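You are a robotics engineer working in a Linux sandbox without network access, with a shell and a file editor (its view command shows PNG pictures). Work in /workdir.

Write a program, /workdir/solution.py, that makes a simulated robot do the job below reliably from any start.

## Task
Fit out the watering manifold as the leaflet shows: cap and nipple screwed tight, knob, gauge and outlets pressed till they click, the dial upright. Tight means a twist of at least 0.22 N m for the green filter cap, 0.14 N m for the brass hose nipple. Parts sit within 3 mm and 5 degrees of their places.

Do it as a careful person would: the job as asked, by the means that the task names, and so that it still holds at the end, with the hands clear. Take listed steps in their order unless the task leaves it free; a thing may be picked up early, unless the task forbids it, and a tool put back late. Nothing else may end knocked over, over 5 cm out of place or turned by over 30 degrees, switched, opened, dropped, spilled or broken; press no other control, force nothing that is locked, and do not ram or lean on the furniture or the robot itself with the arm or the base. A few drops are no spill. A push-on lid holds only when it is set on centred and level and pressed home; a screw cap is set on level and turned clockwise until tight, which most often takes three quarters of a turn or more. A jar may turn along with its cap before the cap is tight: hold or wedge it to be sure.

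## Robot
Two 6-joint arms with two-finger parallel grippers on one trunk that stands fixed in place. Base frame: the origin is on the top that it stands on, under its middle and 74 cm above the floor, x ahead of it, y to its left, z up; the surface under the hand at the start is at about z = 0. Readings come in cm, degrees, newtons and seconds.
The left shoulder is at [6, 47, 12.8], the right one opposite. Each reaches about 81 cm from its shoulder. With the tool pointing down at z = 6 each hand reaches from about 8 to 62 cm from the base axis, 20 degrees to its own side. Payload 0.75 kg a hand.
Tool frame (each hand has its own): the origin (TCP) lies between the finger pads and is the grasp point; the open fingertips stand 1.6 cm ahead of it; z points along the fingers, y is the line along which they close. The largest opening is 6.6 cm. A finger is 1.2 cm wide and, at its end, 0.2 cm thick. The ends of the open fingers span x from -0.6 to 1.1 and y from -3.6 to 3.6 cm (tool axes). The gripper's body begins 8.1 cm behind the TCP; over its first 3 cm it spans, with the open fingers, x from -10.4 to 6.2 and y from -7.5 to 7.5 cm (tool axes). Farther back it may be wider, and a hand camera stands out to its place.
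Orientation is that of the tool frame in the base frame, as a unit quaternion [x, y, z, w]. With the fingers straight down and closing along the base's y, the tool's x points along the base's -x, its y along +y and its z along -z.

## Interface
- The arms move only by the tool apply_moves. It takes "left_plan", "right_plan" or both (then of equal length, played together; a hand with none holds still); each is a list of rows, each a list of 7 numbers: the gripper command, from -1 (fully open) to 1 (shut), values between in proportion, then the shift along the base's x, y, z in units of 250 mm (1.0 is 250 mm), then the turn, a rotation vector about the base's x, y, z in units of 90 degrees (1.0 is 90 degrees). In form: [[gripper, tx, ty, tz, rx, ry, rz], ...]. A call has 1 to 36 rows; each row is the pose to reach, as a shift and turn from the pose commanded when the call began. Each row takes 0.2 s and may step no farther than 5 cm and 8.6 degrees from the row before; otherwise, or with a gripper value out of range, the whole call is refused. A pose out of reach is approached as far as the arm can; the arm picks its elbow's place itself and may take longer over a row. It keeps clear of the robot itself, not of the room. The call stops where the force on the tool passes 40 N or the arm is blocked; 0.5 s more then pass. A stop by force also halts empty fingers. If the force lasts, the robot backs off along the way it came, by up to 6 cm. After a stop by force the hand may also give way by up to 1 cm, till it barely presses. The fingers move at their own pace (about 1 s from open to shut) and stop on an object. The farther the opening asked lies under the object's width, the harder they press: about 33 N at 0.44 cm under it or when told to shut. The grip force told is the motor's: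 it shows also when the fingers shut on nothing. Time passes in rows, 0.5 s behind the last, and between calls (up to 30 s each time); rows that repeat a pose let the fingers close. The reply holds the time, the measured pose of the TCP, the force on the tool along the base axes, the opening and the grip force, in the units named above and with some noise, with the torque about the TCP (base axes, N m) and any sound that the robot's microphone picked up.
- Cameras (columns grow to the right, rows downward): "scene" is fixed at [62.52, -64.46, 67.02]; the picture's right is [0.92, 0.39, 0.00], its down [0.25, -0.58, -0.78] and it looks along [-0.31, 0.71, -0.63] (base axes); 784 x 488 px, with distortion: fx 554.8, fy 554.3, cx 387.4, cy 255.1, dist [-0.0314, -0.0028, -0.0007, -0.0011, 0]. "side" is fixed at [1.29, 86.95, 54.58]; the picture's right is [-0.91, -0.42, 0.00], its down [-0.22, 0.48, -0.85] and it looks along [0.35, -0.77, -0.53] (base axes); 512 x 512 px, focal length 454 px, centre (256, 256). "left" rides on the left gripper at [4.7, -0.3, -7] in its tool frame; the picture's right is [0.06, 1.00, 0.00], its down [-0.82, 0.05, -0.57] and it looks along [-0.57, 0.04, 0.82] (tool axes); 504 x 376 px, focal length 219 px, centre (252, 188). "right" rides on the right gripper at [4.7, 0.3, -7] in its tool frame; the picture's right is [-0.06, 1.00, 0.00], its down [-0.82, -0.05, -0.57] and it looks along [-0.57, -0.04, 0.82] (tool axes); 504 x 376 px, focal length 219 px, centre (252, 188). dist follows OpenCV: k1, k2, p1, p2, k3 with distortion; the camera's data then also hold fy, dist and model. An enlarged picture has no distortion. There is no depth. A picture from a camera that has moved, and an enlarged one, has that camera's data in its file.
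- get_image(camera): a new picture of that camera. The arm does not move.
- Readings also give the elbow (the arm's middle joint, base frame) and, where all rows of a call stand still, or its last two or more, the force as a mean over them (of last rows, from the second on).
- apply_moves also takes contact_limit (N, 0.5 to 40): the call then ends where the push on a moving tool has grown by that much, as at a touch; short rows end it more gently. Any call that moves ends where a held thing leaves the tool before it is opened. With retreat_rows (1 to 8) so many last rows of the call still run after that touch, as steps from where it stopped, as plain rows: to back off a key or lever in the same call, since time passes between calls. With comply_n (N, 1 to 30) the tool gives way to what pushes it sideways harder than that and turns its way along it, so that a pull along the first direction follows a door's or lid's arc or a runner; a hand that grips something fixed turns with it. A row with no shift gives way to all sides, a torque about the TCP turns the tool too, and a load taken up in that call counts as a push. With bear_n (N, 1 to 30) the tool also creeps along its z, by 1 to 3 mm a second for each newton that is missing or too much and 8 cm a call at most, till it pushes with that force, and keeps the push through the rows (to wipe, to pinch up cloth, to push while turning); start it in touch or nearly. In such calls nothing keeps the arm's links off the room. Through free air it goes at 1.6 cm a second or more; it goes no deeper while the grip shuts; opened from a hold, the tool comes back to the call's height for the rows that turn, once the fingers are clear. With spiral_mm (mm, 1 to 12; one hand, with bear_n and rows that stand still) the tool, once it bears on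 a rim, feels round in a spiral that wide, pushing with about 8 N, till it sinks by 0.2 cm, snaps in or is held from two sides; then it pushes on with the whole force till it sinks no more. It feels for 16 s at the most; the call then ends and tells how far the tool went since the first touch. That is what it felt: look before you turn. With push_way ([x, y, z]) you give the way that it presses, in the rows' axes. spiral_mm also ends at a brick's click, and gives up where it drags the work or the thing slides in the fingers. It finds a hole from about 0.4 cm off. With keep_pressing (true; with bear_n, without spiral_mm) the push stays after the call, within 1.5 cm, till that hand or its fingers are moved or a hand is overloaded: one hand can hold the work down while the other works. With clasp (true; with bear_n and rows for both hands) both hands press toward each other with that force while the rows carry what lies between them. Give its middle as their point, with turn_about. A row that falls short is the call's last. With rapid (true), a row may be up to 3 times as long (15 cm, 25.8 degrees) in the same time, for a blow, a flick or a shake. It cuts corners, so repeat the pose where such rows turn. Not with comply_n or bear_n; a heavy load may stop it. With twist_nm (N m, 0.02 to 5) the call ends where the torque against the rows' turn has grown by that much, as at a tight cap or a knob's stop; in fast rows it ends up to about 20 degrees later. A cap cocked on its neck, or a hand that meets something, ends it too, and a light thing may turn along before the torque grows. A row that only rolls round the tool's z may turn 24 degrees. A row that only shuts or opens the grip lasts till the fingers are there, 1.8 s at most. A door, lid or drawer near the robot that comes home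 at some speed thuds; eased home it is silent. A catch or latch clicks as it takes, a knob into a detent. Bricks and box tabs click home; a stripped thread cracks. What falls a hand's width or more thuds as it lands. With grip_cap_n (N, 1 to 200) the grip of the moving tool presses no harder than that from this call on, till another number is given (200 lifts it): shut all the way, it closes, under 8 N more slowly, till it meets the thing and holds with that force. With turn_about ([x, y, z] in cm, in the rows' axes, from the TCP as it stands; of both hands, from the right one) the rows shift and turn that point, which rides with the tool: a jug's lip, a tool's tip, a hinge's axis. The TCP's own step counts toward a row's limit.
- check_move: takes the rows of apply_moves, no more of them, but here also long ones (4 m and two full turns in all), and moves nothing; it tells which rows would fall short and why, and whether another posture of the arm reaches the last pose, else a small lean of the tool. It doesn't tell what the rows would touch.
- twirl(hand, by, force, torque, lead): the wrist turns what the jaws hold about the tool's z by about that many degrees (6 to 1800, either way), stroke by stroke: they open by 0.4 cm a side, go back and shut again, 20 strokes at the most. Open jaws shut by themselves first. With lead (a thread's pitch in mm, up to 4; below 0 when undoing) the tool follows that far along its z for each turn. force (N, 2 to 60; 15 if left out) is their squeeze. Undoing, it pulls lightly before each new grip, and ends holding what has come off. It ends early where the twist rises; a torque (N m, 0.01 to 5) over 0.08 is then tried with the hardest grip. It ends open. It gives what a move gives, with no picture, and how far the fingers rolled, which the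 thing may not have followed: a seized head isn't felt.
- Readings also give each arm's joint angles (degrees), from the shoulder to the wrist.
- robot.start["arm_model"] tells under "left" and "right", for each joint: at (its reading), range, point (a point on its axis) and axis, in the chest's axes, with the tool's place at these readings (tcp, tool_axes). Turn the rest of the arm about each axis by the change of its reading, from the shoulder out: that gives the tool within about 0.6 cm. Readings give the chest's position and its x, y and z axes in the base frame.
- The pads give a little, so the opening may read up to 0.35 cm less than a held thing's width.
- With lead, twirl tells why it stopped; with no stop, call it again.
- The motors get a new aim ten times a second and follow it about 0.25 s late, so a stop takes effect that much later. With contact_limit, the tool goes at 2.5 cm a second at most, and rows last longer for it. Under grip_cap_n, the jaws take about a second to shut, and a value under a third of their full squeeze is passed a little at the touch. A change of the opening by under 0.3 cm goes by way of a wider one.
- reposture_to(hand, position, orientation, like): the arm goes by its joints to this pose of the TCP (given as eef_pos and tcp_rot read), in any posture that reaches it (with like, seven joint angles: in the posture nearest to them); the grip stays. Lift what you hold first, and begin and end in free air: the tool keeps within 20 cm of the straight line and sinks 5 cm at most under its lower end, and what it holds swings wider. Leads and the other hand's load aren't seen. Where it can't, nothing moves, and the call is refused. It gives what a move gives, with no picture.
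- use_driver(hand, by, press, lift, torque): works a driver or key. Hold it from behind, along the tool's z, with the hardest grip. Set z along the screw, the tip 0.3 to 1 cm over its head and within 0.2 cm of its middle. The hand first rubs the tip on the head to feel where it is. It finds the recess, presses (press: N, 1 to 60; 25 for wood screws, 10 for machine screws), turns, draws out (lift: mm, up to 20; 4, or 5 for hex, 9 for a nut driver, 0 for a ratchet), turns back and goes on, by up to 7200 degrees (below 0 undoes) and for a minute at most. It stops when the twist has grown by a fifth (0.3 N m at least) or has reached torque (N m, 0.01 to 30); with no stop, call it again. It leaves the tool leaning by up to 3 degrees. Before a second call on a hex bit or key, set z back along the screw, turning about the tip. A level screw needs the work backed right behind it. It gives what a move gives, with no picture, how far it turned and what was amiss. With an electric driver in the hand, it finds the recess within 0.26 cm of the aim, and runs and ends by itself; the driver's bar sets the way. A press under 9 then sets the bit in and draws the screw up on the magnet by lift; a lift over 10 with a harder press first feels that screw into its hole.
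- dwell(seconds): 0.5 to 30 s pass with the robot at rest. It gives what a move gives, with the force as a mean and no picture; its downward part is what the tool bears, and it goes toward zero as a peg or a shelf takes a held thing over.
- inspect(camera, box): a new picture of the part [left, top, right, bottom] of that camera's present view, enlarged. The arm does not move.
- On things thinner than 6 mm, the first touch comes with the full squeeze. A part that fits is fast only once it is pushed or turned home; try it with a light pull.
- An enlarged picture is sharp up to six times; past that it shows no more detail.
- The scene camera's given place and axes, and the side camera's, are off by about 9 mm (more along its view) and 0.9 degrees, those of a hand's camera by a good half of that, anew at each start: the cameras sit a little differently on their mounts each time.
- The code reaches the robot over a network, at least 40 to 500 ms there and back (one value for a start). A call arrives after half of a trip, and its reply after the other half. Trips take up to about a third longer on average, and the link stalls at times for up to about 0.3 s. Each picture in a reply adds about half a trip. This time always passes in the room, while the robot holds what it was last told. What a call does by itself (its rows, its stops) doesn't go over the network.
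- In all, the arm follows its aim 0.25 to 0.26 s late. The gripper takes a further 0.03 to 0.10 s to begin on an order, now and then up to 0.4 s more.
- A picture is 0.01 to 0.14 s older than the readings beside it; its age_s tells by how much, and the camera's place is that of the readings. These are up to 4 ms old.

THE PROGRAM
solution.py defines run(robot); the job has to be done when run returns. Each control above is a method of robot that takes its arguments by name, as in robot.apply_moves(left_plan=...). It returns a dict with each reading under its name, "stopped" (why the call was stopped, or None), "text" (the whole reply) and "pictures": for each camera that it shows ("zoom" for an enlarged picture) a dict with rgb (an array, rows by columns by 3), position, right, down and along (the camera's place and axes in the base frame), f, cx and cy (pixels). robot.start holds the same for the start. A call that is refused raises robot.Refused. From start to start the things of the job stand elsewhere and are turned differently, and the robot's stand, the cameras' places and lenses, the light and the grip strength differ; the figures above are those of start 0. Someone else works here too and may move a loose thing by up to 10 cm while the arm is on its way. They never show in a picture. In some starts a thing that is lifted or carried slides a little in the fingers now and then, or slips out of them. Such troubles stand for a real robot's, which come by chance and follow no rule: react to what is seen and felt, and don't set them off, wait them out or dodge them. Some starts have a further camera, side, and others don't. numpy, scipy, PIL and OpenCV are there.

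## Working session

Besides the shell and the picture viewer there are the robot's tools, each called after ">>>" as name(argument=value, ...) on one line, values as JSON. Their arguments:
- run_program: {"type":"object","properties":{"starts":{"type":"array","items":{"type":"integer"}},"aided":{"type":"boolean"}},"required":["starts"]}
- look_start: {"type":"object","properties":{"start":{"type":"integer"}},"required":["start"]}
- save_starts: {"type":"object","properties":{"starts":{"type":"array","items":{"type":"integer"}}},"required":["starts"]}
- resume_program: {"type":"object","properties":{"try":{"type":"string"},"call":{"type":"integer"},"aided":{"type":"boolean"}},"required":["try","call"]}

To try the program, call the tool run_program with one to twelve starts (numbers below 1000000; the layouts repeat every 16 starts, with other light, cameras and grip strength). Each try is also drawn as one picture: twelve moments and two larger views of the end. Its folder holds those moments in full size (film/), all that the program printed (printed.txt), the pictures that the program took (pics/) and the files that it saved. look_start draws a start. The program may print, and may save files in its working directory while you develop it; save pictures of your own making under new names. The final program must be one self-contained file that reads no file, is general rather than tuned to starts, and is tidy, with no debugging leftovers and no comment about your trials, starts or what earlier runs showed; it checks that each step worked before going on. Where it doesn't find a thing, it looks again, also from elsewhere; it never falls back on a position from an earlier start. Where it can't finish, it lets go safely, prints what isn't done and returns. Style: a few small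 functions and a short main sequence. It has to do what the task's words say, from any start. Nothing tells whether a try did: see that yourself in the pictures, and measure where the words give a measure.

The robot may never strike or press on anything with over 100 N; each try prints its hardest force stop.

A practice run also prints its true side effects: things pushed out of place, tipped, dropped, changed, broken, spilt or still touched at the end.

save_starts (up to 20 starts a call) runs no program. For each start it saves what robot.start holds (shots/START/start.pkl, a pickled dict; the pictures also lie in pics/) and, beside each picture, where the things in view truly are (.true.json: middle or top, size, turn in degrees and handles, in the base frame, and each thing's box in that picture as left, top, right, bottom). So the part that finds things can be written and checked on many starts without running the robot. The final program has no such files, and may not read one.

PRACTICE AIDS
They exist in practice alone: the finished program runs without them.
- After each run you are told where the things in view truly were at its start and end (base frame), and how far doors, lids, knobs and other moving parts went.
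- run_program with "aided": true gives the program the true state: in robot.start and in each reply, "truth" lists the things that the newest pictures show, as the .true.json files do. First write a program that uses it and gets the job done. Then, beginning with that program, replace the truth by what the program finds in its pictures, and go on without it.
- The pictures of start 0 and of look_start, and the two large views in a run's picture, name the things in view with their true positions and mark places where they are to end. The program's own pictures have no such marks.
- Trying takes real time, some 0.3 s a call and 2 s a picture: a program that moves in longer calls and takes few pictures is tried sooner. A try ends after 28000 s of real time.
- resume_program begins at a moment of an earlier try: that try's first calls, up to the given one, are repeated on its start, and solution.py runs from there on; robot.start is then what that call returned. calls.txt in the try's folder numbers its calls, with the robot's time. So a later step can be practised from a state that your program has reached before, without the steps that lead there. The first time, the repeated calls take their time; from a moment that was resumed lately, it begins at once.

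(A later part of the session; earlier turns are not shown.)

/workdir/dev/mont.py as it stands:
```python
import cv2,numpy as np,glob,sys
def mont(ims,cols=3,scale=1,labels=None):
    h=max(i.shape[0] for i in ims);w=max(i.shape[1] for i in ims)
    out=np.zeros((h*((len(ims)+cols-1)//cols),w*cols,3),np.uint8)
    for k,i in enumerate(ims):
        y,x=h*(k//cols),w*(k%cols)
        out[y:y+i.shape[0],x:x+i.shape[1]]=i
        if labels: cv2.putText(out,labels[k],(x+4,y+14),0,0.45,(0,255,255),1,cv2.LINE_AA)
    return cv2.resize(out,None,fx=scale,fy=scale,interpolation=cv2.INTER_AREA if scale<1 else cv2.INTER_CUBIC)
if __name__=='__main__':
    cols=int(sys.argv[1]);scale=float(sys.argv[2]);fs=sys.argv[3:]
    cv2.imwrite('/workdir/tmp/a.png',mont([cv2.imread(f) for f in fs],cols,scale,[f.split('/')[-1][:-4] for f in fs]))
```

>>> run_program(starts=[32,33,34,35,20,37,38,39,40,41,42,27], aided=true)

```text
start 32: the program ran to its end; ended at 123 s after 70 calls; force stops 0; side effects: none; picture: runs/017_start32/film.png
truly, at the start (base frame, cm): yellow filter screen middle [55.2, 41.6, 2.9], turned 117.0 degrees; orange seal ring middle [46.7, 6.3, 0.3], turned -47.0 degrees; green filter cap middle [49.6, 22.1, 2.0], turned -143.0 degrees; brass hose nipple middle [45.3, 30.2, 2.1], turned -180.0 degrees; black tap knob middle [25.1, 47.2, 1.7], turned -12.0 degrees; pressure gauge middle [22.3, 39.6, 2.0], turned 48.0 degrees; white blanking plug middle [24.5, 6.8, 1.5], turned 36.0 degrees; white blanking plug middle [49.8, -1.1, 1.5], turned -78.0 degrees; red dripper middle [33.2, 15.0, 2.9], turned -123.0 degrees; red dripper middle [29.1, -34.9, 2.1], turned -47.0 degrees; red dripper middle [17.1, -5.9, 2.1], turned -129.0 degrees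; blue mister middle [37.2, -25.4, 4.2], turned -92.0 degrees; blue mister middle [42.6, -20.0, 4.2], turned -92.0 degrees; blue mister middle [42.4, -25.6, 4.2], turned -92.0 degrees; outlet block middle [34.7, -22.5, 0.9], turned -92.0 degrees; fitting block middle [41.5, 39.5, 0.9], turned -90.0 degrees
truly, at the end (base frame, cm): yellow filter screen middle [55.2, 41.6, 2.9], turned 117.0 degrees; orange seal ring middle [46.7, 6.3, 0.3], turned -47.0 degrees; green filter cap middle [49.6, 22.1, 2.0], turned -143.0 degrees; brass hose nipple middle [45.3, 30.2, 2.1], turned -180.0 degrees; black tap knob middle [25.1, 47.2, 1.7], turned -12.0 degrees; pressure gauge middle [22.3, 39.6, 2.0], turned 48.0 degrees; white blanking plug middle [24.5, 6.8, 1.5], turned 36.0 degrees; white blanking plug middle [49.8, -1.1, 1.5], turned -78.0 degrees; red dripper middle [33.2, 15.0, 2.9], turned -123.0 degrees; red dripper middle [29.1, -34.9, 2.1], turned -47.0 degrees; red dripper middle [17.1, -5.9, 2.1], turned -129.0 degrees; blue mister middle [37.2, -25.4, 4.2], turned -92.0 degrees; blue mister middle [42.6, -20.0, 4.2], turned -92.0 degrees; blue mister middle [42.4, -25.6, 4.2], turned -92.0 degrees; fitting block middle [41.5, 39.5, 0.9], turned -90.0 degrees; outlet block middle [34.7, -22.5, 0.9], turned -92.0 degrees
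calls 71 real 240 cpu 33

start 33: the program ran to its end; ended at 117 s after 70 calls; force stops 0; side effects: none; picture: runs/017_start33/film.png
truly, at the start (base frame, cm): yellow filter screen middle [18.5, 14.7, 2.9], turned -159.0 degrees; orange seal ring middle [49.7, 12.4, 0.3], turned 99.0 degrees; green filter cap middle [32.3, 19.2, 2.8], turned -173.0 degrees; brass hose nipple middle [23.9, 34.1, 2.1], turned 64.0 degrees; black tap knob middle [50.6, 5.2, 1.7], turned -145.0 degrees; pressure gauge middle [55.6, 30.6, 2.0], turned -37.0 degrees; white blanking plug middle [20.8, -10.0, 1.5], turned -124.0 degrees; white blanking plug middle [45.4, 6.3, 1.5], turned 133.0 degrees; red dripper middle [36.0, -8.4, 2.9], turned -32.0 degrees; red dripper middle [26.3, -18.3, 2.1], turned 23.0 degrees; red dripper middle [23.3, -5.4, 2.1], turned -4.0 degrees; blue mister middle [40.5, -32.0, 4.2], turned -89.0 degrees; blue mister middle [45.6, -26.3, 4.2], turned -89.0 degrees; blue mister middle [45.7, -31.9, 4.2], turned -89.0 degrees; outlet block middle [37.9, -29.2, 0.9], turned -89.0 degrees; fitting block middle [41.5, 34.5, 0.9], turned -90.0 degrees
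truly, at the end (base frame, cm): yellow filter screen middle [18.5, 14.7, 2.9], turned -159.0 degrees; orange seal ring middle [49.7, 12.4, 0.3], turned 99.0 degrees; green filter cap middle [32.3, 19.2, 2.8], turned -173.0 degrees; brass hose nipple middle [23.9, 34.1, 2.1], turned 64.0 degrees; black tap knob middle [50.6, 5.2, 1.7], turned -145.0 degrees; pressure gauge middle [55.6, 30.6, 2.0], turned -37.0 degrees; white blanking plug middle [20.8, -10.0, 1.5], turned -124.0 degrees; white blanking plug middle [45.4, 6.3, 1.5], turned 133.0 degrees; red dripper middle [36.0, -8.4, 2.9], turned -32.0 degrees; red dripper middle [26.3, -18.3, 2.1], turned 23.0 degrees; red dripper middle [23.3, -5.4, 2.1], turned -4.0 degrees; blue mister middle [40.5, -32.0, 4.2], turned -89.0 degrees; blue mister middle [45.6, -26.3, 4.2], turned -89.0 degrees; blue mister middle [45.7, -31.9, 4.2], turned -89.0 degrees; outlet block middle [37.9, -29.2, 0.9], turned -89.0 degrees; fitting block middle [41.5, 34.5, 0.9], turned -90.0 degrees
calls 71 real 238 cpu 34

start 34: the program ran to its end; ended at 130 s after 70 calls; force stops 0; side effects: none; picture: runs/017_start34/film.png
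truly, at the start (base frame, cm): yellow filter screen middle [46.7, 23.5, 2.9], turned -52.0 degrees; orange seal ring middle [31.3, 54.2, 0.3], turned 131.0 degrees; green filter cap middle [21.2, 18.5, 2.0], turned 9.0 degrees; brass hose nipple middle [40.9, 30.4, 2.3], turned -29.0 degrees; black tap knob middle [58.8, 43.9, 1.7], turned -81.0 degrees; pressure gauge middle [45.0, 13.7, 2.0], turned 19.0 degrees; white blanking plug middle [24.6, -7.3, 1.5], turned 123.0 degrees; white blanking plug middle [22.4, -1.3, 1.5], turned -33.0 degrees; red dripper middle [47.5, -1.3, 2.1], turned 32.0 degrees; red dripper middle [14.2, -5.2, 2.1], turned 145.0 degrees; red dripper middle [24.0, -13.0, 2.1], turned -163.0 degrees; blue mister middle [40.9, -25.8, 4.2], turned -88.0 degrees; blue mister middle [46.0, -20.1, 4.2], turned -88.0 degrees; blue mister middle [46.1, -25.7, 4.2], turned -88.0 degrees; outlet block middle [38.3, -23.1, 0.9], turned -88.0 degrees; fitting block middle [39.2, 38.0, 0.9], turned -89.0 degrees
truly, at the end (base frame, cm): yellow filter screen middle [46.7, 23.5, 2.9], turned -52.0 degrees; orange seal ring middle [31.3, 54.2, 0.3], turned 131.0 degrees; green filter cap middle [21.2, 18.5, 2.0], turned 9.0 degrees; brass hose nipple middle [40.9, 30.4, 2.3], turned -29.0 degrees; black tap knob middle [58.8, 43.9, 1.7], turned -81.0 degrees; pressure gauge middle [45.0, 13.7, 2.0], turned 19.0 degrees; white blanking plug middle [24.6, -7.3, 1.5], turned 123.0 degrees; white blanking plug middle [22.4, -1.3, 1.5], turned -33.0 degrees; red dripper middle [47.5, -1.3, 2.1], turned 32.0 degrees; red dripper middle [14.2, -5.2, 2.1], turned 145.0 degrees; red dripper middle [24.0, -13.0, 2.1], turned -163.0 degrees; blue mister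 middle [40.9, -25.8, 4.2], turned -88.0 degrees; blue mister middle [46.0, -20.1, 4.2], turned -88.0 degrees; blue mister middle [46.1, -25.7, 4.2], turned -88.0 degrees; outlet block middle [38.3, -23.1, 0.9], turned -88.0 degrees; fitting block middle [39.2, 38.0, 0.9], turned -89.0 degrees
calls 71 real 237 cpu 34

start 35: the program ran to its end; ended at 115 s after 70 calls; force stops 0; side effects: none; picture: runs/017_start35/film.png
truly, at the start (base frame, cm): yellow filter screen middle [20.6, -5.7, 2.9], turned 82.0 degrees; orange seal ring middle [22.5, 35.8, 0.3], turned -98.0 degrees; green filter cap middle [13.3, 21.9, 2.0], turned -56.0 degrees; brass hose nipple middle [44.0, -6.8, 2.1], turned 97.0 degrees; black tap knob middle [35.1, 1.2, 2.5], turned 22.0 degrees; pressure gauge middle [51.3, 43.9, 2.0], turned 161.0 degrees; white blanking plug middle [21.6, -1.6, 1.5], turned -23.0 degrees; white blanking plug middle [16.9, -32.2, 1.5], turned 11.0 degrees; red dripper middle [30.5, -23.6, 2.1], turned -61.0 degrees; red dripper middle [12.3, -23.7, 2.1], turned -147.0 degrees; red dripper middle [13.1, 0.0, 2.1], turned -132.0 degrees; blue mister middle [42.3, -36.8, 4.2], turned -69.0 degrees; blue mister middle [45.2, -29.7, 4.2], turned -69.0 degrees; blue mister middle [47.2, -35.0, 4.2], turned -69.0 degrees; fitting block middle [36.5, 29.5, 0.9], turned -90.0 degrees; grey pot rack middle [33.5, 76.0, 2.2], turned -90.0 degrees
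truly, at the end (base frame, cm): yellow filter screen middle [20.6, -5.7, 2.9], turned 82.0 degrees; orange seal ring middle [22.5, 35.8, 0.3], turned -98.0 degrees; green filter cap middle [13.3, 21.9, 2.0], turned -56.0 degrees; brass hose nipple middle [44.0, -6.8, 2.1], turned 97.0 degrees; black tap knob middle [35.1, 1.2, 2.5], turned 22.0 degrees; pressure gauge middle [51.3, 43.9, 2.0], turned 161.0 degrees; white blanking plug middle [21.6, -1.6, 1.5], turned -23.0 degrees; white blanking plug middle [16.9, -32.2, 1.5], turned 11.0 degrees; red dripper middle [30.5, -23.6, 2.1], turned -61.0 degrees; red dripper middle [12.3, -23.7, 2.1], turned -147.0 degrees; red dripper middle [13.1, 0.0, 2.1], turned -132.0 degrees; blue mister middle [42.3, -36.8, 4.2], turned -69.0 degrees; blue mister middle [45.2, -29.7, 4.2], turned -69.0 degrees; blue mister middle [47.2, -35.0, 4.2], turned -69.0 degrees; outlet block middle [38.9, -35.1, 0.9], turned -69.0 degrees; fitting block middle [36.5, 29.5, 0.9], turned -90.0 degrees
calls 71 real 241 cpu 34

start 20: the program ran to its end; ended at 135 s after 70 calls; force stops 0; side effects: none; picture: runs/017_start20/film.png
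truly, at the start (base frame, cm): yellow filter screen middle [60.7, 25.4, 2.9], turned 29.0 degrees; orange seal ring middle [12.9, 4.5, 0.3], turned 12.0 degrees; green filter cap middle [19.8, 19.8, 2.0], turned 113.0 degrees; brass hose nipple middle [18.2, 40.9, 2.1], turned 5.0 degrees; black tap knob middle [32.4, 12.1, 2.5], turned -33.0 degrees; pressure gauge middle [49.7, 4.0, 2.0], turned -41.0 degrees; white blanking plug middle [41.1, -39.7, 1.5], turned 123.0 degrees; white blanking plug middle [23.9, 4.3, 1.5], turned 65.0 degrees; red dripper middle [53.7, -34.4, 2.1], turned -22.0 degrees; red dripper middle [12.0, -28.2, 2.1], turned 166.0 degrees; red dripper middle [24.4, -1.5, 2.1], turned 25.0 degrees; blue mister middle [38.2, -28.2, 4.2], turned -116.0 degrees; blue mister middle [45.3, -25.5, 4.2], turned -116.0 degrees; blue mister middle [42.9, -30.5, 4.2], turned -116.0 degrees; outlet block middle [37.1, -24.6, 0.9], turned -116.0 degrees; eye nut middle [26.5, -46.5, 1.8], turned 0.0 degrees
truly, at the end (base frame, cm): yellow filter screen middle [60.7, 25.4, 2.9], turned 29.0 degrees; orange seal ring middle [12.9, 4.5, 0.3], turned 12.0 degrees; green filter cap middle [19.8, 19.8, 2.0], turned 113.0 degrees; brass hose nipple middle [18.2, 40.9, 2.1], turned 5.0 degrees; black tap knob middle [32.4, 12.1, 2.5], turned -33.0 degrees; pressure gauge middle [49.7, 4.0, 2.0], turned -41.0 degrees; white blanking plug middle [41.1, -39.7, 1.5], turned 123.0 degrees; white blanking plug middle [23.9, 4.3, 1.5], turned 65.0 degrees; red dripper middle [53.7, -34.4, 2.1], turned -22.0 degrees; red dripper middle [12.0, -28.2, 2.1], turned 166.0 degrees; red dripper middle [24.4, -1.5, 2.1], turned 25.0 degrees; blue mister middle [38.2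, -28.2, 4.2], turned -116.0 degrees; blue mister middle [45.3, -25.5, 4.2], turned -116.0 degrees; blue mister middle [42.9, -30.5, 4.2], turned -116.0 degrees; outlet block middle [37.1, -24.6, 0.9], turned -116.0 degrees; fitting block middle [41.5, 34.5, 0.9], turned -90.0 degrees
calls 71 real 252 cpu 36

start 37: the program ran to its end; ended at 138 s after 70 calls; force stops 0; side effects: none; picture: runs/017_start37/film.png
truly, at the start (base frame, cm): yellow filter screen middle [45.9, 17.3, 2.9], turned -140.0 degrees; orange seal ring middle [23.8, 22.4, 0.3], turned 10.0 degrees; green filter cap middle [47.9, 41.1, 2.8], turned -163.0 degrees; brass hose nipple middle [53.9, 46.7, 2.1], turned -97.0 degrees; black tap knob middle [17.6, 34.0, 1.7], turned -16.0 degrees; pressure gauge middle [21.3, 10.5, 2.0], turned -75.0 degrees; white blanking plug middle [24.0, 2.3, 1.5], turned -98.0 degrees; white blanking plug middle [50.9, -1.4, 1.5], turned -38.0 degrees; red dripper middle [23.0, -1.9, 2.1], turned 25.0 degrees; red dripper middle [36.2, -8.6, 2.1], turned -147.0 degrees; red dripper middle [50.9, -25.5, 2.1], turned -146.0 degrees; blue mister middle [40.1, -18.8, 4.2], turned -90.0 degrees; blue mister middle [45.3, -13.2, 4.2], turned -90.0 degrees; blue mister middle [45.3, -18.8, 4.2], turned -90.0 degrees; outlet block middle [37.5, -16.0, 0.9], turned -90.0 degrees; manifold leaflet middle [64.4, 14.0, 13.3], turned -90.0 degrees
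truly, at the end (base frame, cm): yellow filter screen middle [45.9, 17.3, 2.9], turned -140.0 degrees; orange seal ring middle [23.8, 22.4, 0.3], turned 10.0 degrees; green filter cap middle [47.9, 41.1, 2.8], turned -163.0 degrees; brass hose nipple middle [53.9, 46.7, 2.1], turned -97.0 degrees; black tap knob middle [17.6, 34.0, 1.7], turned -16.0 degrees; pressure gauge middle [21.3, 10.5, 2.0], turned -75.0 degrees; white blanking plug middle [24.0, 2.3, 1.5], turned -98.0 degrees; white blanking plug middle [50.9, -1.4, 1.5], turned -38.0 degrees; red dripper middle [23.0, -1.9, 2.1], turned 25.0 degrees; red dripper middle [36.2, -8.6, 2.1], turned -147.0 degrees; red dripper middle [50.9, -25.5, 2.1], turned -146.0 degrees; blue mister middle [40.1, -18.8, 4.2], turned -90.0 degrees; blue mister middle [45.3, -13.2, 4.2], turned -90.0 degrees; blue mister middle [45.3, -18.8, 4.2], turned -90.0 degrees; fitting block middle [38.1, 48.3, 0.9], turned -76.0 degrees; dark slat middle [48.6, -40.1, 0.8], turned -88.0 degrees
calls 71 real 244 cpu 33

start 38: the program ran to its end; ended at 120 s after 70 calls; force stops 0; side effects: none; picture: runs/017_start38/film.png
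truly, at the start (base frame, cm): yellow filter screen middle [29.1, -17.1, 2.9], turned -103.0 degrees; orange seal ring middle [22.2, 11.8, 0.3], turned 26.0 degrees; green filter cap middle [41.0, 8.8, 2.8], turned -69.0 degrees; brass hose nipple middle [17.8, 27.4, 2.1], turned 81.0 degrees; black tap knob middle [25.8, 33.4, 1.7], turned 6.0 degrees; pressure gauge middle [49.9, 4.1, 2.0], turned -129.0 degrees; white blanking plug middle [47.2, -6.8, 1.5], turned 132.0 degrees; white blanking plug middle [17.6, -17.7, 1.5], turned -30.0 degrees; red dripper middle [27.5, -1.6, 2.1], turned -176.0 degrees; red dripper middle [58.1, -26.7, 2.1], turned 81.0 degrees; red dripper middle [42.3, -25.3, 2.1], turned -26.0 degrees; blue mister middle [36.4, -36.7, 4.2], turned -93.0 degrees; blue mister middle [41.9, -31.4, 4.2], turned -93.0 degrees; blue mister middle [41.6, -37.0, 4.2], turned -93.0 degrees; outlet block middle [33.9, -33.8, 0.9], turned -93.0 degrees; manifold leaflet middle [64.2, 4.5, 13.3], turned -89.0 degrees
truly, at the end (base frame, cm): yellow filter screen middle [29.1, -17.1, 2.9], turned -103.0 degrees; orange seal ring middle [22.2, 11.8, 0.3], turned 26.0 degrees; green filter cap middle [41.0, 8.8, 2.8], turned -69.0 degrees; brass hose nipple middle [17.8, 27.4, 2.1], turned 81.0 degrees; black tap knob middle [25.8, 33.4, 1.7], turned 6.0 degrees; pressure gauge middle [49.9, 4.1, 2.0], turned -129.0 degrees; white blanking plug middle [47.2, -6.8, 1.5], turned 132.0 degrees; white blanking plug middle [17.6, -17.7, 1.5], turned -30.0 degrees; red dripper middle [27.5, -1.6, 2.1], turned -176.0 degrees; red dripper middle [58.1, -26.7, 2.1], turned 81.0 degrees; red dripper middle [42.3, -25.3, 2.1], turned -26.0 degrees; blue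 mister middle [36.4, -36.7, 4.2], turned -93.0 degrees; blue mister middle [41.9, -31.4, 4.2], turned -93.0 degrees; blue mister middle [41.6, -37.0, 4.2], turned -93.0 degrees; outlet block middle [33.9, -33.8, 0.9], turned -93.0 degrees; orange seedling pot middle [25.5, 72.0, 3.4], turned 90.0 degrees
calls 71 real 256 cpu 35

start 39: the program ran to its end; ended at 140 s after 70 calls; force stops 0; side effects: none; picture: runs/017_start39/film.png
truly, at the start (base frame, cm): yellow filter screen middle [44.2, 8.8, 2.9], turned 31.0 degrees; orange seal ring middle [15.5, 35.4, 0.3], turned -59.0 degrees; green filter cap middle [19.1, 16.1, 2.0], turned 9.0 degrees; brass hose nipple middle [50.3, -5.1, 2.1], turned 140.0 degrees; black tap knob middle [41.0, 19.2, 1.7], turned -109.0 degrees; pressure gauge middle [47.9, 34.9, 2.0], turned 157.0 degrees; white blanking plug middle [27.3, -7.2, 1.5], turned 98.0 degrees; white blanking plug middle [22.0, -19.6, 1.5], turned -156.0 degrees; red dripper middle [8.5, -25.7, 2.1], turned -128.0 degrees; red dripper middle [34.4, 0.8, 2.9], turned -88.0 degrees; red dripper middle [25.2, 2.0, 2.1], turned -158.0 degrees; blue mister middle [37.6, -38.2, 4.2], turned -95.0 degrees; blue mister middle [43.2, -33.0, 4.2], turned -95.0 degrees; blue mister middle [42.8, -38.6, 4.2], turned -95.0 degrees; outlet block middle [35.2, -35.2, 0.9], turned -95.0 degrees; fitting block middle [40.0, 32.9, 0.9], turned -70.0 degrees
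truly, at the end (base frame, cm): yellow filter screen middle [44.2, 8.8, 2.9], turned 31.0 degrees; orange seal ring middle [15.5, 35.4, 0.3], turned -59.0 degrees; green filter cap middle [19.1, 16.1, 2.0], turned 9.0 degrees; brass hose nipple middle [50.3, -5.1, 2.1], turned 140.0 degrees; black tap knob middle [41.0, 19.2, 1.7], turned -109.0 degrees; pressure gauge middle [47.9, 34.9, 2.0], turned 157.0 degrees; white blanking plug middle [27.3, -7.2, 1.5], turned 98.0 degrees; white blanking plug middle [22.0, -19.6, 1.5], turned -156.0 degrees; red dripper middle [8.5, -25.7, 2.1], turned -128.0 degrees; red dripper middle [34.4, 0.8, 2.9], turned -88.0 degrees; red dripper middle [25.2, 2.0, 2.1], turned -158.0 degrees; blue mister middle [37.6, -38.2, 4.2], turned -95.0 degrees; blue mister middle [43.2, -33.0, 4.2], turned -95.0 degrees; blue mister middle [42.8, -38.6, 4.2], turned -95.0 degrees; outlet block middle [35.2, -35.2, 0.9], turned -95.0 degrees; orange seedling pot middle [25.5, 72.0, 3.4], turned 90.0 degrees
calls 71 real 265 cpu 34

start 40: the program ran to its end; ended at 127 s after 70 calls; force stops 0; side effects: none; picture: runs/017_start40/film.png
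truly, at the start (base frame, cm): yellow filter screen middle [14.7, 28.0, 2.9], turned 43.0 degrees; orange seal ring middle [40.5, 45.7, 0.3], turned 143.0 degrees; green filter cap middle [35.8, 40.3, 2.0], turned -126.0 degrees; brass hose nipple middle [31.7, -2.1, 2.9], turned 123.0 degrees; black tap knob middle [46.8, 16.5, 1.7], turned 129.0 degrees; pressure gauge middle [46.0, -4.0, 2.0], turned -5.0 degrees; white blanking plug middle [37.8, -23.2, 1.5], turned -174.0 degrees; white blanking plug middle [13.8, -10.6, 1.5], turned 106.0 degrees; red dripper middle [59.1, -35.3, 2.1], turned 68.0 degrees; red dripper middle [41.6, -18.8, 2.9], turned -67.0 degrees; red dripper middle [46.9, -23.4, 2.1], turned 40.0 degrees; blue mister middle [32.9, -35.9, 4.2], turned -82.0 degrees; blue mister middle [37.3, -29.6, 4.2], turned -82.0 degrees; blue mister middle [38.1, -35.1, 4.2], turned -82.0 degrees; outlet block middle [30.0, -33.4, 0.9], turned -82.0 degrees; manifold leaflet middle [62.4, -2.8, 13.3], turned -89.0 degrees
truly, at the end (base frame, cm): yellow filter screen middle [14.7, 28.0, 2.9], turned 43.0 degrees; orange seal ring middle [40.5, 45.7, 0.3], turned 143.0 degrees; green filter cap middle [35.8, 40.3, 2.0], turned -126.0 degrees; brass hose nipple middle [31.7, -2.1, 2.9], turned 123.0 degrees; black tap knob middle [46.8, 16.5, 1.7], turned 129.0 degrees; pressure gauge middle [46.0, -4.0, 2.0], turned -5.0 degrees; white blanking plug middle [37.8, -23.2, 1.5], turned -174.0 degrees; white blanking plug middle [13.8, -10.6, 1.5], turned 106.0 degrees; red dripper middle [59.1, -35.3, 2.1], turned 68.0 degrees; red dripper middle [41.6, -18.8, 2.9], turned -67.0 degrees; red dripper middle [46.9, -23.4, 2.1], turned 40.0 degrees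; blue mister middle [32.9, -35.9, 4.2], turned -82.0 degrees; blue mister middle [37.3, -29.6, 4.2], turned -82.0 degrees; blue mister middle [38.1, -35.1, 4.2], turned -82.0 degrees; outlet block middle [30.0, -33.4, 0.9], turned -82.0 degrees; orange seedling pot middle [25.5, 72.0, 3.4], turned 90.0 degrees
calls 71 real 263 cpu 35

start 41: the program ran to its end; ended at 118 s after 70 calls; force stops 0; side effects: none; picture: runs/017_start41/film.png
truly, at the start (base frame, cm): yellow filter screen middle [25.1, 24.4, 2.9], turned -97.0 degrees; orange seal ring middle [21.1, 41.3, 0.3], turned -23.0 degrees; green filter cap middle [43.4, 16.2, 2.0], turned 82.0 degrees; brass hose nipple middle [16.6, 9.6, 2.1], turned -108.0 degrees; black tap knob middle [19.1, 15.7, 1.7], turned -28.0 degrees; pressure gauge middle [54.6, 30.0, 2.0], turned 17.0 degrees; white blanking plug middle [8.1, -12.2, 1.5], turned 153.0 degrees; white blanking plug middle [13.8, -13.4, 1.5], turned 86.0 degrees; red dripper middle [45.4, -33.3, 2.1], turned 8.0 degrees; red dripper middle [43.4, 2.0, 2.1], turned -58.0 degrees; red dripper middle [47.9, -28.5, 2.1], turned 168.0 degrees; blue mister middle [36.0, -26.9, 4.2], turned -88.0 degrees; blue mister middle [41.0, -21.1, 4.2], turned -88.0 degrees; blue mister middle [41.1, -26.7, 4.2], turned -88.0 degrees; outlet block middle [33.3, -24.2, 0.9], turned -88.0 degrees; fitting block middle [36.5, 34.5, 0.9], turned -90.0 degrees
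truly, at the end (base frame, cm): yellow filter screen middle [25.1, 24.4, 2.9], turned -97.0 degrees; orange seal ring middle [21.1, 41.3, 0.3], turned -23.0 degrees; green filter cap middle [43.4, 16.2, 2.0], turned 82.0 degrees; brass hose nipple middle [16.6, 9.6, 2.1], turned -108.0 degrees; black tap knob middle [19.1, 15.7, 1.7], turned -28.0 degrees; pressure gauge middle [54.6, 30.0, 2.0], turned 17.0 degrees; white blanking plug middle [8.1, -12.2, 1.5], turned 153.0 degrees; white blanking plug middle [13.8, -13.4, 1.5], turned 86.0 degrees; red dripper middle [45.4, -33.3, 2.1], turned 8.0 degrees; red dripper middle [43.4, 2.0, 2.1], turned -58.0 degrees; red dripper middle [47.9, -28.5, 2.1], turned 168.0 degrees; blue mister middle [36.0, -26.9, 4.2], turned -88.0 degrees; blue mister middle [41.0, -21.1, 4.2], turned -88.0 degrees; blue mister middle [41.1, -26.7, 4.2], turned -88.0 degrees; fitting block middle [36.5, 34.5, 0.9], turned -90.0 degrees; outlet block middle [33.3, -24.2, 0.9], turned -88.0 degrees
calls 71 real 256 cpu 35

start 42: the program ran to its end; ended at 115 s after 70 calls; force stops 0; side effects: none; picture: runs/017_start42/film.png
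truly, at the start (base frame, cm): yellow filter screen middle [7.4, 34.3, 2.9], turned 67.0 degrees; orange seal ring middle [30.6, 25.8, 0.3], turned -29.0 degrees; green filter cap middle [21.4, 4.5, 2.0], turned -167.0 degrees; brass hose nipple middle [58.9, 31.2, 1.3], turned 16.0 degrees; black tap knob middle [16.3, 15.1, 1.7], turned -164.0 degrees; pressure gauge middle [34.9, 12.2, 2.8], turned -116.0 degrees; white blanking plug middle [20.3, -19.0, 1.5], turned -121.0 degrees; white blanking plug middle [10.9, -29.4, 1.5], turned -27.0 degrees; red dripper middle [31.1, -18.1, 2.9], turned 30.0 degrees; red dripper middle [51.9, -34.6, 2.1], turned 172.0 degrees; red dripper middle [32.0, -49.8, 2.1], turned 153.0 degrees; blue mister middle [36.9, -35.9, 4.2], turned -83.0 degrees; blue mister middle [41.4, -29.7, 4.2], turned -83.0 degrees; blue mister middle [42.0, -35.3, 4.2], turned -83.0 degrees; outlet block middle [34.0, -33.4, 0.9], turned -83.0 degrees; manifold leaflet middle [58.1, -5.0, 13.3], turned -91.0 degrees
truly, at the end (base frame, cm): yellow filter screen middle [7.4, 34.3, 2.9], turned 67.0 degrees; orange seal ring middle [30.6, 25.8, 0.3], turned -29.0 degrees; green filter cap middle [21.4, 4.5, 2.0], turned -167.0 degrees; brass hose nipple middle [58.9, 31.2, 1.3], turned 16.0 degrees; black tap knob middle [16.3, 15.1, 1.7], turned -164.0 degrees; pressure gauge middle [34.9, 12.2, 2.8], turned -116.0 degrees; white blanking plug middle [20.3, -19.0, 1.5], turned -121.0 degrees; white blanking plug middle [10.9, -29.4, 1.5], turned -27.0 degrees; red dripper middle [31.1, -18.1, 2.9], turned 30.0 degrees; red dripper middle [51.9, -34.6, 2.1], turned 172.0 degrees; red dripper middle [32.0, -49.8, 2.1], turned 153.0 degrees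; blue mister middle [36.9, -35.9, 4.2], turned -83.0 degrees; blue mister middle [41.4, -29.7, 4.2], turned -83.0 degrees; blue mister middle [42.0, -35.3, 4.2], turned -83.0 degrees; outlet block middle [34.0, -33.4, 0.9], turned -83.0 degrees; orange seedling pot middle [20.5, 67.0, 3.4], turned 90.0 degrees
calls 71 real 240 cpu 34

start 27: the program ran to its end; ended at 111 s after 70 calls; force stops 0; side effects: none; picture: runs/017_start27/film.png
truly, at the start (base frame, cm): yellow filter screen middle [46.9, 31.8, 2.9], turned -82.0 degrees; orange seal ring middle [17.4, -4.0, 0.3], turned 93.0 degrees; green filter cap middle [27.2, 35.3, 2.0], turned -91.0 degrees; brass hose nipple middle [40.3, 16.6, 3.9], turned 148.0 degrees; black tap knob middle [45.8, 1.9, 1.7], turned -165.0 degrees; pressure gauge middle [22.1, 17.5, 2.0], turned 172.0 degrees; white blanking plug middle [18.6, -16.0, 1.5], turned 171.0 degrees; white blanking plug middle [5.5, -24.7, 1.5], turned 122.0 degrees; red dripper middle [44.3, -22.6, 0.9], turned 171.0 degrees; red dripper middle [43.5, -4.5, 2.1], turned 111.0 degrees; red dripper middle [14.4, -26.9, 2.1], turned 8.0 degrees; blue mister middle [43.0, -42.1, 4.2], turned -97.0 degrees; blue mister middle [48.8, -37.1, 4.2], turned -97.0 degrees; blue mister middle [48.1, -42.7, 4.2], turned -97.0 degrees; fitting block middle [34.4, 21.2, 0.9], turned -93.0 degrees; manifold leaflet middle [59.1, -7.3, 13.3], turned -90.0 degrees
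truly, at the end (base frame, cm): yellow filter screen middle [46.9, 31.8, 2.9], turned -82.0 degrees; orange seal ring middle [17.4, -4.0, 0.3], turned 93.0 degrees; green filter cap middle [27.2, 35.3, 2.0], turned -91.0 degrees; brass hose nipple middle [40.3, 16.6, 3.9], turned 148.0 degrees; black tap knob middle [45.8, 1.9, 1.7], turned -165.0 degrees; pressure gauge middle [22.1, 17.5, 2.0], turned 172.0 degrees; white blanking plug middle [18.6, -16.0, 1.5], turned 171.0 degrees; white blanking plug middle [5.5, -24.7, 1.5], turned 122.0 degrees; red dripper middle [44.3, -22.6, 0.9], turned 171.0 degrees; red dripper middle [43.5, -4.5, 2.1], turned 111.0 degrees; red dripper middle [14.4, -26.9, 2.1], turned 8.0 degrees; blue mister middle [43.0, -42.1, 4.2], turned -97.0 degrees; blue mister middle [48.8, -37.1, 4.2], turned -97.0 degrees; blue mister middle [48.1, -42.7, 4.2], turned -97.0 degrees; outlet block middle [40.7, -39.0, 0.9], turned -97.0 degrees; orange seedling pot middle [20.5, 67.0, 3.4], turned 90.0 degrees
calls 71 real 222 cpu 34
```

>>> run_program(starts=[28,29,46,15], aided=true)

```text
start 28: the program ran to its end; ended at 129 s after 70 calls; force stops 0; side effects: none; picture: runs/018_start28/film.png
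truly, at the start (base frame, cm): yellow filter screen middle [19.6, 26.1, 2.9], turned 42.0 degrees; orange seal ring middle [32.3, 49.9, 0.3], turned 10.0 degrees; green filter cap middle [16.3, 19.6, 2.0], turned -96.0 degrees; brass hose nipple middle [49.1, 34.4, 2.1], turned 136.0 degrees; black tap knob middle [23.1, 33.5, 1.7], turned 58.0 degrees; pressure gauge middle [43.1, 2.9, 2.0], turned 106.0 degrees; white blanking plug middle [44.6, -11.6, 1.5], turned -160.0 degrees; white blanking plug middle [10.4, -31.6, 1.5], turned -6.0 degrees; red dripper middle [25.3, -6.9, 2.1], turned 146.0 degrees; red dripper middle [40.6, -15.0, 2.1], turned -161.0 degrees; red dripper middle [41.6, -7.7, 2.1], turned -155.0 degrees; blue mister middle [35.3, -32.1, 4.2], turned -102.0 degrees; blue mister middle [41.6, -27.7, 4.2], turned -102.0 degrees; blue mister middle [40.4, -33.2, 4.2], turned -102.0 degrees; manifold leaflet middle [59.6, 4.5, 13.3], turned -89.0 degrees; fitting block middle [36.5, 34.5, 0.9], turned -90.0 degrees
truly, at the end (base frame, cm): yellow filter screen middle [19.6, 26.1, 2.9], turned 42.0 degrees; orange seal ring middle [32.3, 49.9, 0.3], turned 10.0 degrees; green filter cap middle [16.3, 19.6, 2.0], turned -96.0 degrees; brass hose nipple middle [49.1, 34.4, 2.1], turned 136.0 degrees; black tap knob middle [23.1, 33.5, 1.7], turned 58.0 degrees; pressure gauge middle [43.1, 2.9, 2.0], turned 106.0 degrees; white blanking plug middle [44.6, -11.6, 1.5], turned -160.0 degrees; white blanking plug middle [10.4, -31.6, 1.5], turned -6.0 degrees; red dripper middle [25.3, -6.9, 2.1], turned 146.0 degrees; red dripper middle [40.6, -15.0, 2.1], turned -161.0 degrees; red dripper middle [41.6, -7.7, 2.1], turned -155.0 degrees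; blue mister middle [35.3, -32.1, 4.2], turned -102.0 degrees; blue mister middle [41.6, -27.7, 4.2], turned -102.0 degrees; blue mister middle [40.4, -33.2, 4.2], turned -102.0 degrees; outlet block middle [33.4, -28.8, 0.9], turned -102.0 degrees; fitting block middle [36.5, 34.5, 0.9], turned -90.0 degrees
calls 71 real 196 cpu 33

start 29: the program ran to its end; ended at 130 s after 70 calls; force stops 0; side effects: none; picture: runs/018_start29/film.png
truly, at the start (base frame, cm): yellow filter screen middle [22.3, 16.0, 2.9], turned 13.0 degrees; orange seal ring middle [22.1, 0.4, 0.3], turned 35.0 degrees; green filter cap middle [45.8, 14.1, 2.4], turned -99.0 degrees; brass hose nipple middle [28.6, 12.2, 2.1], turned -86.0 degrees; black tap knob middle [46.5, 26.0, 1.7], turned -17.0 degrees; pressure gauge middle [18.9, 37.7, 2.0], turned 19.0 degrees; white blanking plug middle [48.0, -31.5, 1.5], turned 40.0 degrees; white blanking plug middle [34.5, -36.1, 1.5], turned -157.0 degrees; red dripper middle [31.5, -2.0, 2.9], turned 156.0 degrees; red dripper middle [16.9, 7.1, 2.1], turned -132.0 degrees; red dripper middle [22.5, -9.3, 2.1], turned -4.0 degrees; blue mister middle [42.4, -22.6, 4.2], turned -86.0 degrees; blue mister middle [47.2, -16.7, 4.2], turned -86.0 degrees; blue mister middle [47.6, -22.3, 4.2], turned -86.0 degrees; outlet block middle [39.6, -20.0, 0.9], turned -86.0 degrees; manifold leaflet middle [62.5, 10.0, 13.3], turned -92.0 degrees
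truly, at the end (base frame, cm): yellow filter screen middle [22.3, 16.0, 2.9], turned 13.0 degrees; orange seal ring middle [22.1, 0.4, 0.3], turned 35.0 degrees; green filter cap middle [45.8, 14.1, 2.4], turned -99.0 degrees; brass hose nipple middle [28.6, 12.2, 2.1], turned -86.0 degrees; black tap knob middle [46.5, 26.0, 1.7], turned -17.0 degrees; pressure gauge middle [18.9, 37.7, 2.0], turned 19.0 degrees; white blanking plug middle [48.0, -31.5, 1.5], turned 40.0 degrees; white blanking plug middle [34.5, -36.1, 1.5], turned -157.0 degrees; red dripper middle [31.5, -2.0, 2.9], turned 156.0 degrees; red dripper middle [16.9, 7.1, 2.1], turned -132.0 degrees; red dripper middle [22.5, -9.3, 2.1], turned -4.0 degrees; blue mister middle [42.4, -22.6, 4.2], turned -86.0 degrees; blue mister middle [47.2, -16.7, 4.2], turned -86.0 degrees; blue mister middle [47.6, -22.3, 4.2], turned -86.0 degrees; fitting block middle [41.5, 39.5, 0.9], turned -90.0 degrees; outlet block middle [39.6, -20.0, 0.9], turned -86.0 degrees
calls 71 real 197 cpu 35

start 46: the program ran to its end; ended at 142 s after 70 calls; force stops 0; side effects: none; picture: runs/018_start46/film.png
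truly, at the start (base frame, cm): yellow filter screen middle [12.0, 35.4, 2.9], turned 19.0 degrees; orange seal ring middle [17.9, 2.9, 0.3], turned -7.0 degrees; green filter cap middle [21.5, 13.1, 2.0], turned -59.0 degrees; brass hose nipple middle [20.4, 22.9, 2.1], turned -62.0 degrees; black tap knob middle [50.5, 32.7, 1.7], turned 17.0 degrees; pressure gauge middle [44.0, 17.3, 2.0], turned 117.0 degrees; white blanking plug middle [19.3, -24.7, 1.5], turned -81.0 degrees; white blanking plug middle [19.9, -8.8, 1.5], turned 28.0 degrees; red dripper middle [42.9, -14.9, 2.1], turned 79.0 degrees; red dripper middle [9.9, -1.4, 2.1], turned -100.0 degrees; red dripper middle [24.3, -22.8, 2.1], turned -2.0 degrees; blue mister middle [42.4, -32.8, 4.2], turned -116.0 degrees; blue mister middle [49.5, -30.0, 4.2], turned -116.0 degrees; blue mister middle [47.1, -35.0, 4.2], turned -116.0 degrees; fitting block middle [36.5, 34.5, 0.9], turned -90.0 degrees; manifold leaflet middle [58.3, 7.3, 13.3], turned -91.0 degrees
truly, at the end (base frame, cm): yellow filter screen middle [12.0, 35.4, 2.9], turned 19.0 degrees; orange seal ring middle [17.9, 2.9, 0.3], turned -7.0 degrees; green filter cap middle [21.5, 13.1, 2.0], turned -59.0 degrees; brass hose nipple middle [20.4, 22.9, 2.1], turned -62.0 degrees; black tap knob middle [50.5, 32.7, 1.7], turned 17.0 degrees; pressure gauge middle [44.0, 17.3, 2.0], turned 117.0 degrees; white blanking plug middle [19.3, -24.7, 1.5], turned -81.0 degrees; white blanking plug middle [19.9, -8.8, 1.5], turned 28.0 degrees; red dripper middle [42.9, -14.9, 2.1], turned 79.0 degrees; red dripper middle [9.9, -1.4, 2.1], turned -100.0 degrees; red dripper middle [24.3, -22.8, 2.1], turned -2.0 degrees; blue mister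 middle [42.4, -32.8, 4.2], turned -116.0 degrees; blue mister middle [49.5, -30.0, 4.2], turned -116.0 degrees; blue mister middle [47.1, -35.0, 4.2], turned -116.0 degrees; outlet block middle [41.3, -29.1, 0.9], turned -116.0 degrees; fitting block middle [36.5, 34.5, 0.9], turned -90.0 degrees
calls 71 real 209 cpu 34

start 15: the program ran to its end; ended at 125 s after 70 calls; force stops 0; side effects: none; picture: runs/018_start15/film.png
truly, at the start (base frame, cm): yellow filter screen middle [24.7, 15.3, 2.9], turned 164.0 degrees; orange seal ring middle [60.5, 43.3, 0.3], turned -162.0 degrees; green filter cap middle [49.8, 29.1, 2.0], turned -29.0 degrees; brass hose nipple middle [20.1, 39.1, 2.1], turned -92.0 degrees; black tap knob middle [32.2, 55.8, 1.7], turned -108.0 degrees; pressure gauge middle [47.1, 14.0, 2.0], turned 2.0 degrees; white blanking plug middle [27.2, -15.7, 1.5], turned -101.0 degrees; white blanking plug middle [12.2, -16.2, 1.5], turned -109.0 degrees; red dripper middle [23.9, 9.4, 2.1], turned 25.0 degrees; red dripper middle [41.9, -2.9, 2.9], turned 146.0 degrees; red dripper middle [22.7, -2.0, 2.1], turned -59.0 degrees; blue mister middle [43.8, -19.7, 4.2], turned -90.0 degrees; blue mister middle [49.0, -14.1, 4.2], turned -90.0 degrees; blue mister middle [49.0, -19.7, 4.2], turned -90.0 degrees; outlet block middle [41.2, -16.9, 0.9], turned -90.0 degrees; fitting block middle [41.5, 44.5, 0.9], turned -90.0 degrees
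truly, at the end (base frame, cm): yellow filter screen middle [24.7, 15.3, 2.9], turned 164.0 degrees; orange seal ring middle [60.5, 43.3, 0.3], turned -162.0 degrees; green filter cap middle [49.8, 29.1, 2.0], turned -29.0 degrees; brass hose nipple middle [20.1, 39.1, 2.1], turned -92.0 degrees; black tap knob middle [32.2, 55.8, 1.7], turned -108.0 degrees; pressure gauge middle [47.1, 14.0, 2.0], turned 2.0 degrees; white blanking plug middle [27.2, -15.7, 1.5], turned -101.0 degrees; white blanking plug middle [12.2, -16.2, 1.5], turned -109.0 degrees; red dripper middle [23.9, 9.4, 2.1], turned 25.0 degrees; red dripper middle [41.9, -2.9, 2.9], turned 146.0 degrees; red dripper middle [22.7, -2.0, 2.1], turned -59.0 degrees; blue mister middle [43.8, -19.7, 4.2], turned -90.0 degrees; blue mister middle [49.0, -14.1, 4.2], turned -90.0 degrees; blue mister middle [49.0, -19.7, 4.2], turned -90.0 degrees; fitting block middle [41.5, 44.5, 0.9], turned -90.0 degrees; dark slat middle [48.6, -40.1, 0.8], turned -88.0 degrees
calls 71 real 195 cpu 35
```

```bash
cd /workdir; for d in runs/017_* runs/018_*; do echo $d $(grep -v '^\[\|^ \[' $d/say.txt | tr '\n' ' ' | sed 's/fingers/f/g'); done
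```

```text
runs/017_start20 f 1.0 f 1.0 0.65/2.0 0.63/2.1 0.69/3.7 0.66/5.2 0.74/3.5 0.73/3.8 f 0.98 f 1.0 0.73/1.5 0.69/3.1 0.73/2.1 0.71/2.7 0.72/2.8 0.66/1.9
runs/017_start27 f 0.97 f 1.0 0.71/0.6 0.67/0.9 0.68/0.7 0.69/0.8 0.77/0.9 0.70/1.4 f 1.0 f 1.0 0.68/0.7 0.66/1.1 0.68/1.5 0.68/1.3 0.66/1.3 0.70/2.7
runs/017_start32 f 1.0 f 1.0 0.75/1.8 0.74/1.3 0.75/1.7 0.70/2.3 0.77/1.5 0.75/3.1 f 1.0 f 1.0 0.78/0.8 0.74/1.9 0.73/1.1 0.73/1.7 0.73/3.1 0.71/1.5
runs/017_start33 f 1.0 f 0.99 0.73/1.2 0.69/1.7 0.72/1.2 0.70/2.5 0.74/1.6 0.70/2.8 f 1.0 f 0.99 0.73/2.4 0.70/2.3 0.71/2.8 0.68/2.4 0.72/1.5 0.68/1.8
runs/017_start34 f 1.0 f 0.99 0.78/1.2 0.71/2.7 0.77/1.0 0.72/2.1 0.77/1.8 0.77/2.8 f 1.0 f 0.98 0.66/1.7 0.61/1.3 0.62/1.6 0.61/1.0 0.63/2.3 0.58/3.3
runs/017_start35 f 1.0 f 1.0 0.76/1.4 0.76/0.9 0.78/1.8 0.74/2.4 0.78/1.0 0.79/1.8 f 1.0 f 1.0 0.74/1.9 0.75/1.9 0.79/1.9 0.76/1.0 0.67/1.8 0.75/1.6
runs/017_start37 f 1.0 f 1.0 0.73/1.3 0.71/1.8 0.69/0.9 0.66/1.8 0.77/1.4 0.74/2.7 f 0.99 f 1.0 0.66/1.7 0.60/2.4 0.62/1.3 0.63/1.0 0.62/2.0 -
runs/017_start38 f 1.0 f 1.0 0.64/2.4 0.60/1.6 0.65/1.0 0.66/3.1 0.73/1.1 0.72/2.6 f 1.0 f 0.99 0.69/2.8 0.66/2.5 0.71/3.2 0.68/2.0 0.68/3.0 0.69/1.9
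runs/017_start39 f 0.99 f 1.0 0.78/1.3 0.74/0.8 0.76/1.0 0.74/1.6 0.79/0.9 0.78/1.9 f 1.0 f 1.0 0.70/2.7 0.64/1.6 0.72/1.7 0.69/1.4 0.64/2.1 0.68/2.0
runs/017_start40 f 1.0 f 1.0 0.78/1.0 0.74/0.7 0.75/1.8 0.72/2.8 0.82/1.3 0.81/3.8 f 1.0 f 1.0 0.69/1.7 0.69/2.3 0.69/1.0 0.68/2.0 0.65/1.6 0.65/3.0
runs/017_start41 f 0.99 f 0.99 0.77/1.4 0.71/1.9 0.76/0.9 0.72/1.9 0.75/1.7 0.78/2.3 f 0.98 f 1.0 0.74/1.3 0.71/1.0 0.78/0.8 0.72/1.2 0.69/1.1 0.68/1.1
runs/017_start42 f 1.0 f 0.98 0.77/1.5 0.74/1.4 0.77/0.8 0.72/3.9 0.81/2.0 0.76/3.0 f 0.97 f 0.99 0.67/2.6 0.64/1.5 0.64/1.6 0.63/1.7 0.66/2.6 0.59/3.1
runs/018_start15 f 1.0 f 0.99 0.72/0.9 0.69/1.3 0.73/0.5 0.67/1.3 0.78/0.5 0.73/1.6 f 1.0 f 1.0 0.69/1.4 0.65/1.2 0.66/1.6 0.68/1.3 0.68/1.1 -
runs/018_start28 f 0.99 f 0.99 0.64/1.7 0.56/1.1 0.62/2.0 0.60/0.8 0.76/1.6 0.70/1.2 f 1.0 f 0.99 0.73/1.4 0.72/1.4 0.78/0.9 0.75/0.7 0.69/1.2 0.69/0.9
runs/018_start29 f 1.0 f 0.98 0.72/1.0 0.69/0.8 0.70/1.8 0.66/2.2 0.72/1.3 0.74/1.9 f 1.0 f 1.0 0.69/1.1 0.62/1.1 0.67/0.6 0.65/1.1 0.65/2.3 0.65/2.1
runs/018_start46 f 1.0 f 1.0 0.73/1.9 0.69/1.3 0.72/3.3 0.66/3.2 0.78/1.6 0.75/3.7 f 1.0 f 0.99 0.77/1.8 0.74/1.0 0.78/1.0 0.75/1.5 0.71/1.5 0.74/2.0
```

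```bash
cd /workdir
ls runs/017_start27/pics | grep png | tr '\n' ' '; python3 dev/mont.py 6 0.66 $(ls runs/017_start27/pics/*.png | grep -v '/000_' | grep -v zoom)
```

```text
000_left.png 000_right.png 000_scene.png 000_side.png 005_zoom.png 007_zoom.png 008_left.png 011_left.png 013_left.png 016_left.png 018_left.png 021_left.png 023_left.png 026_left.png 028_left.png 030_left.png 033_left.png 035_left.png 037_left.png 040_left.png 042_left.png 047_zoom.png 049_zoom.png 050_right.png 053_right.png 056_right.png 058_right.png 061_right.png 064_right.png 066_right.png 069_right.png 071_right.png 073_right.png 076_right.png 078_right.png 080_right.png 083_right.png 085_right.png 
```

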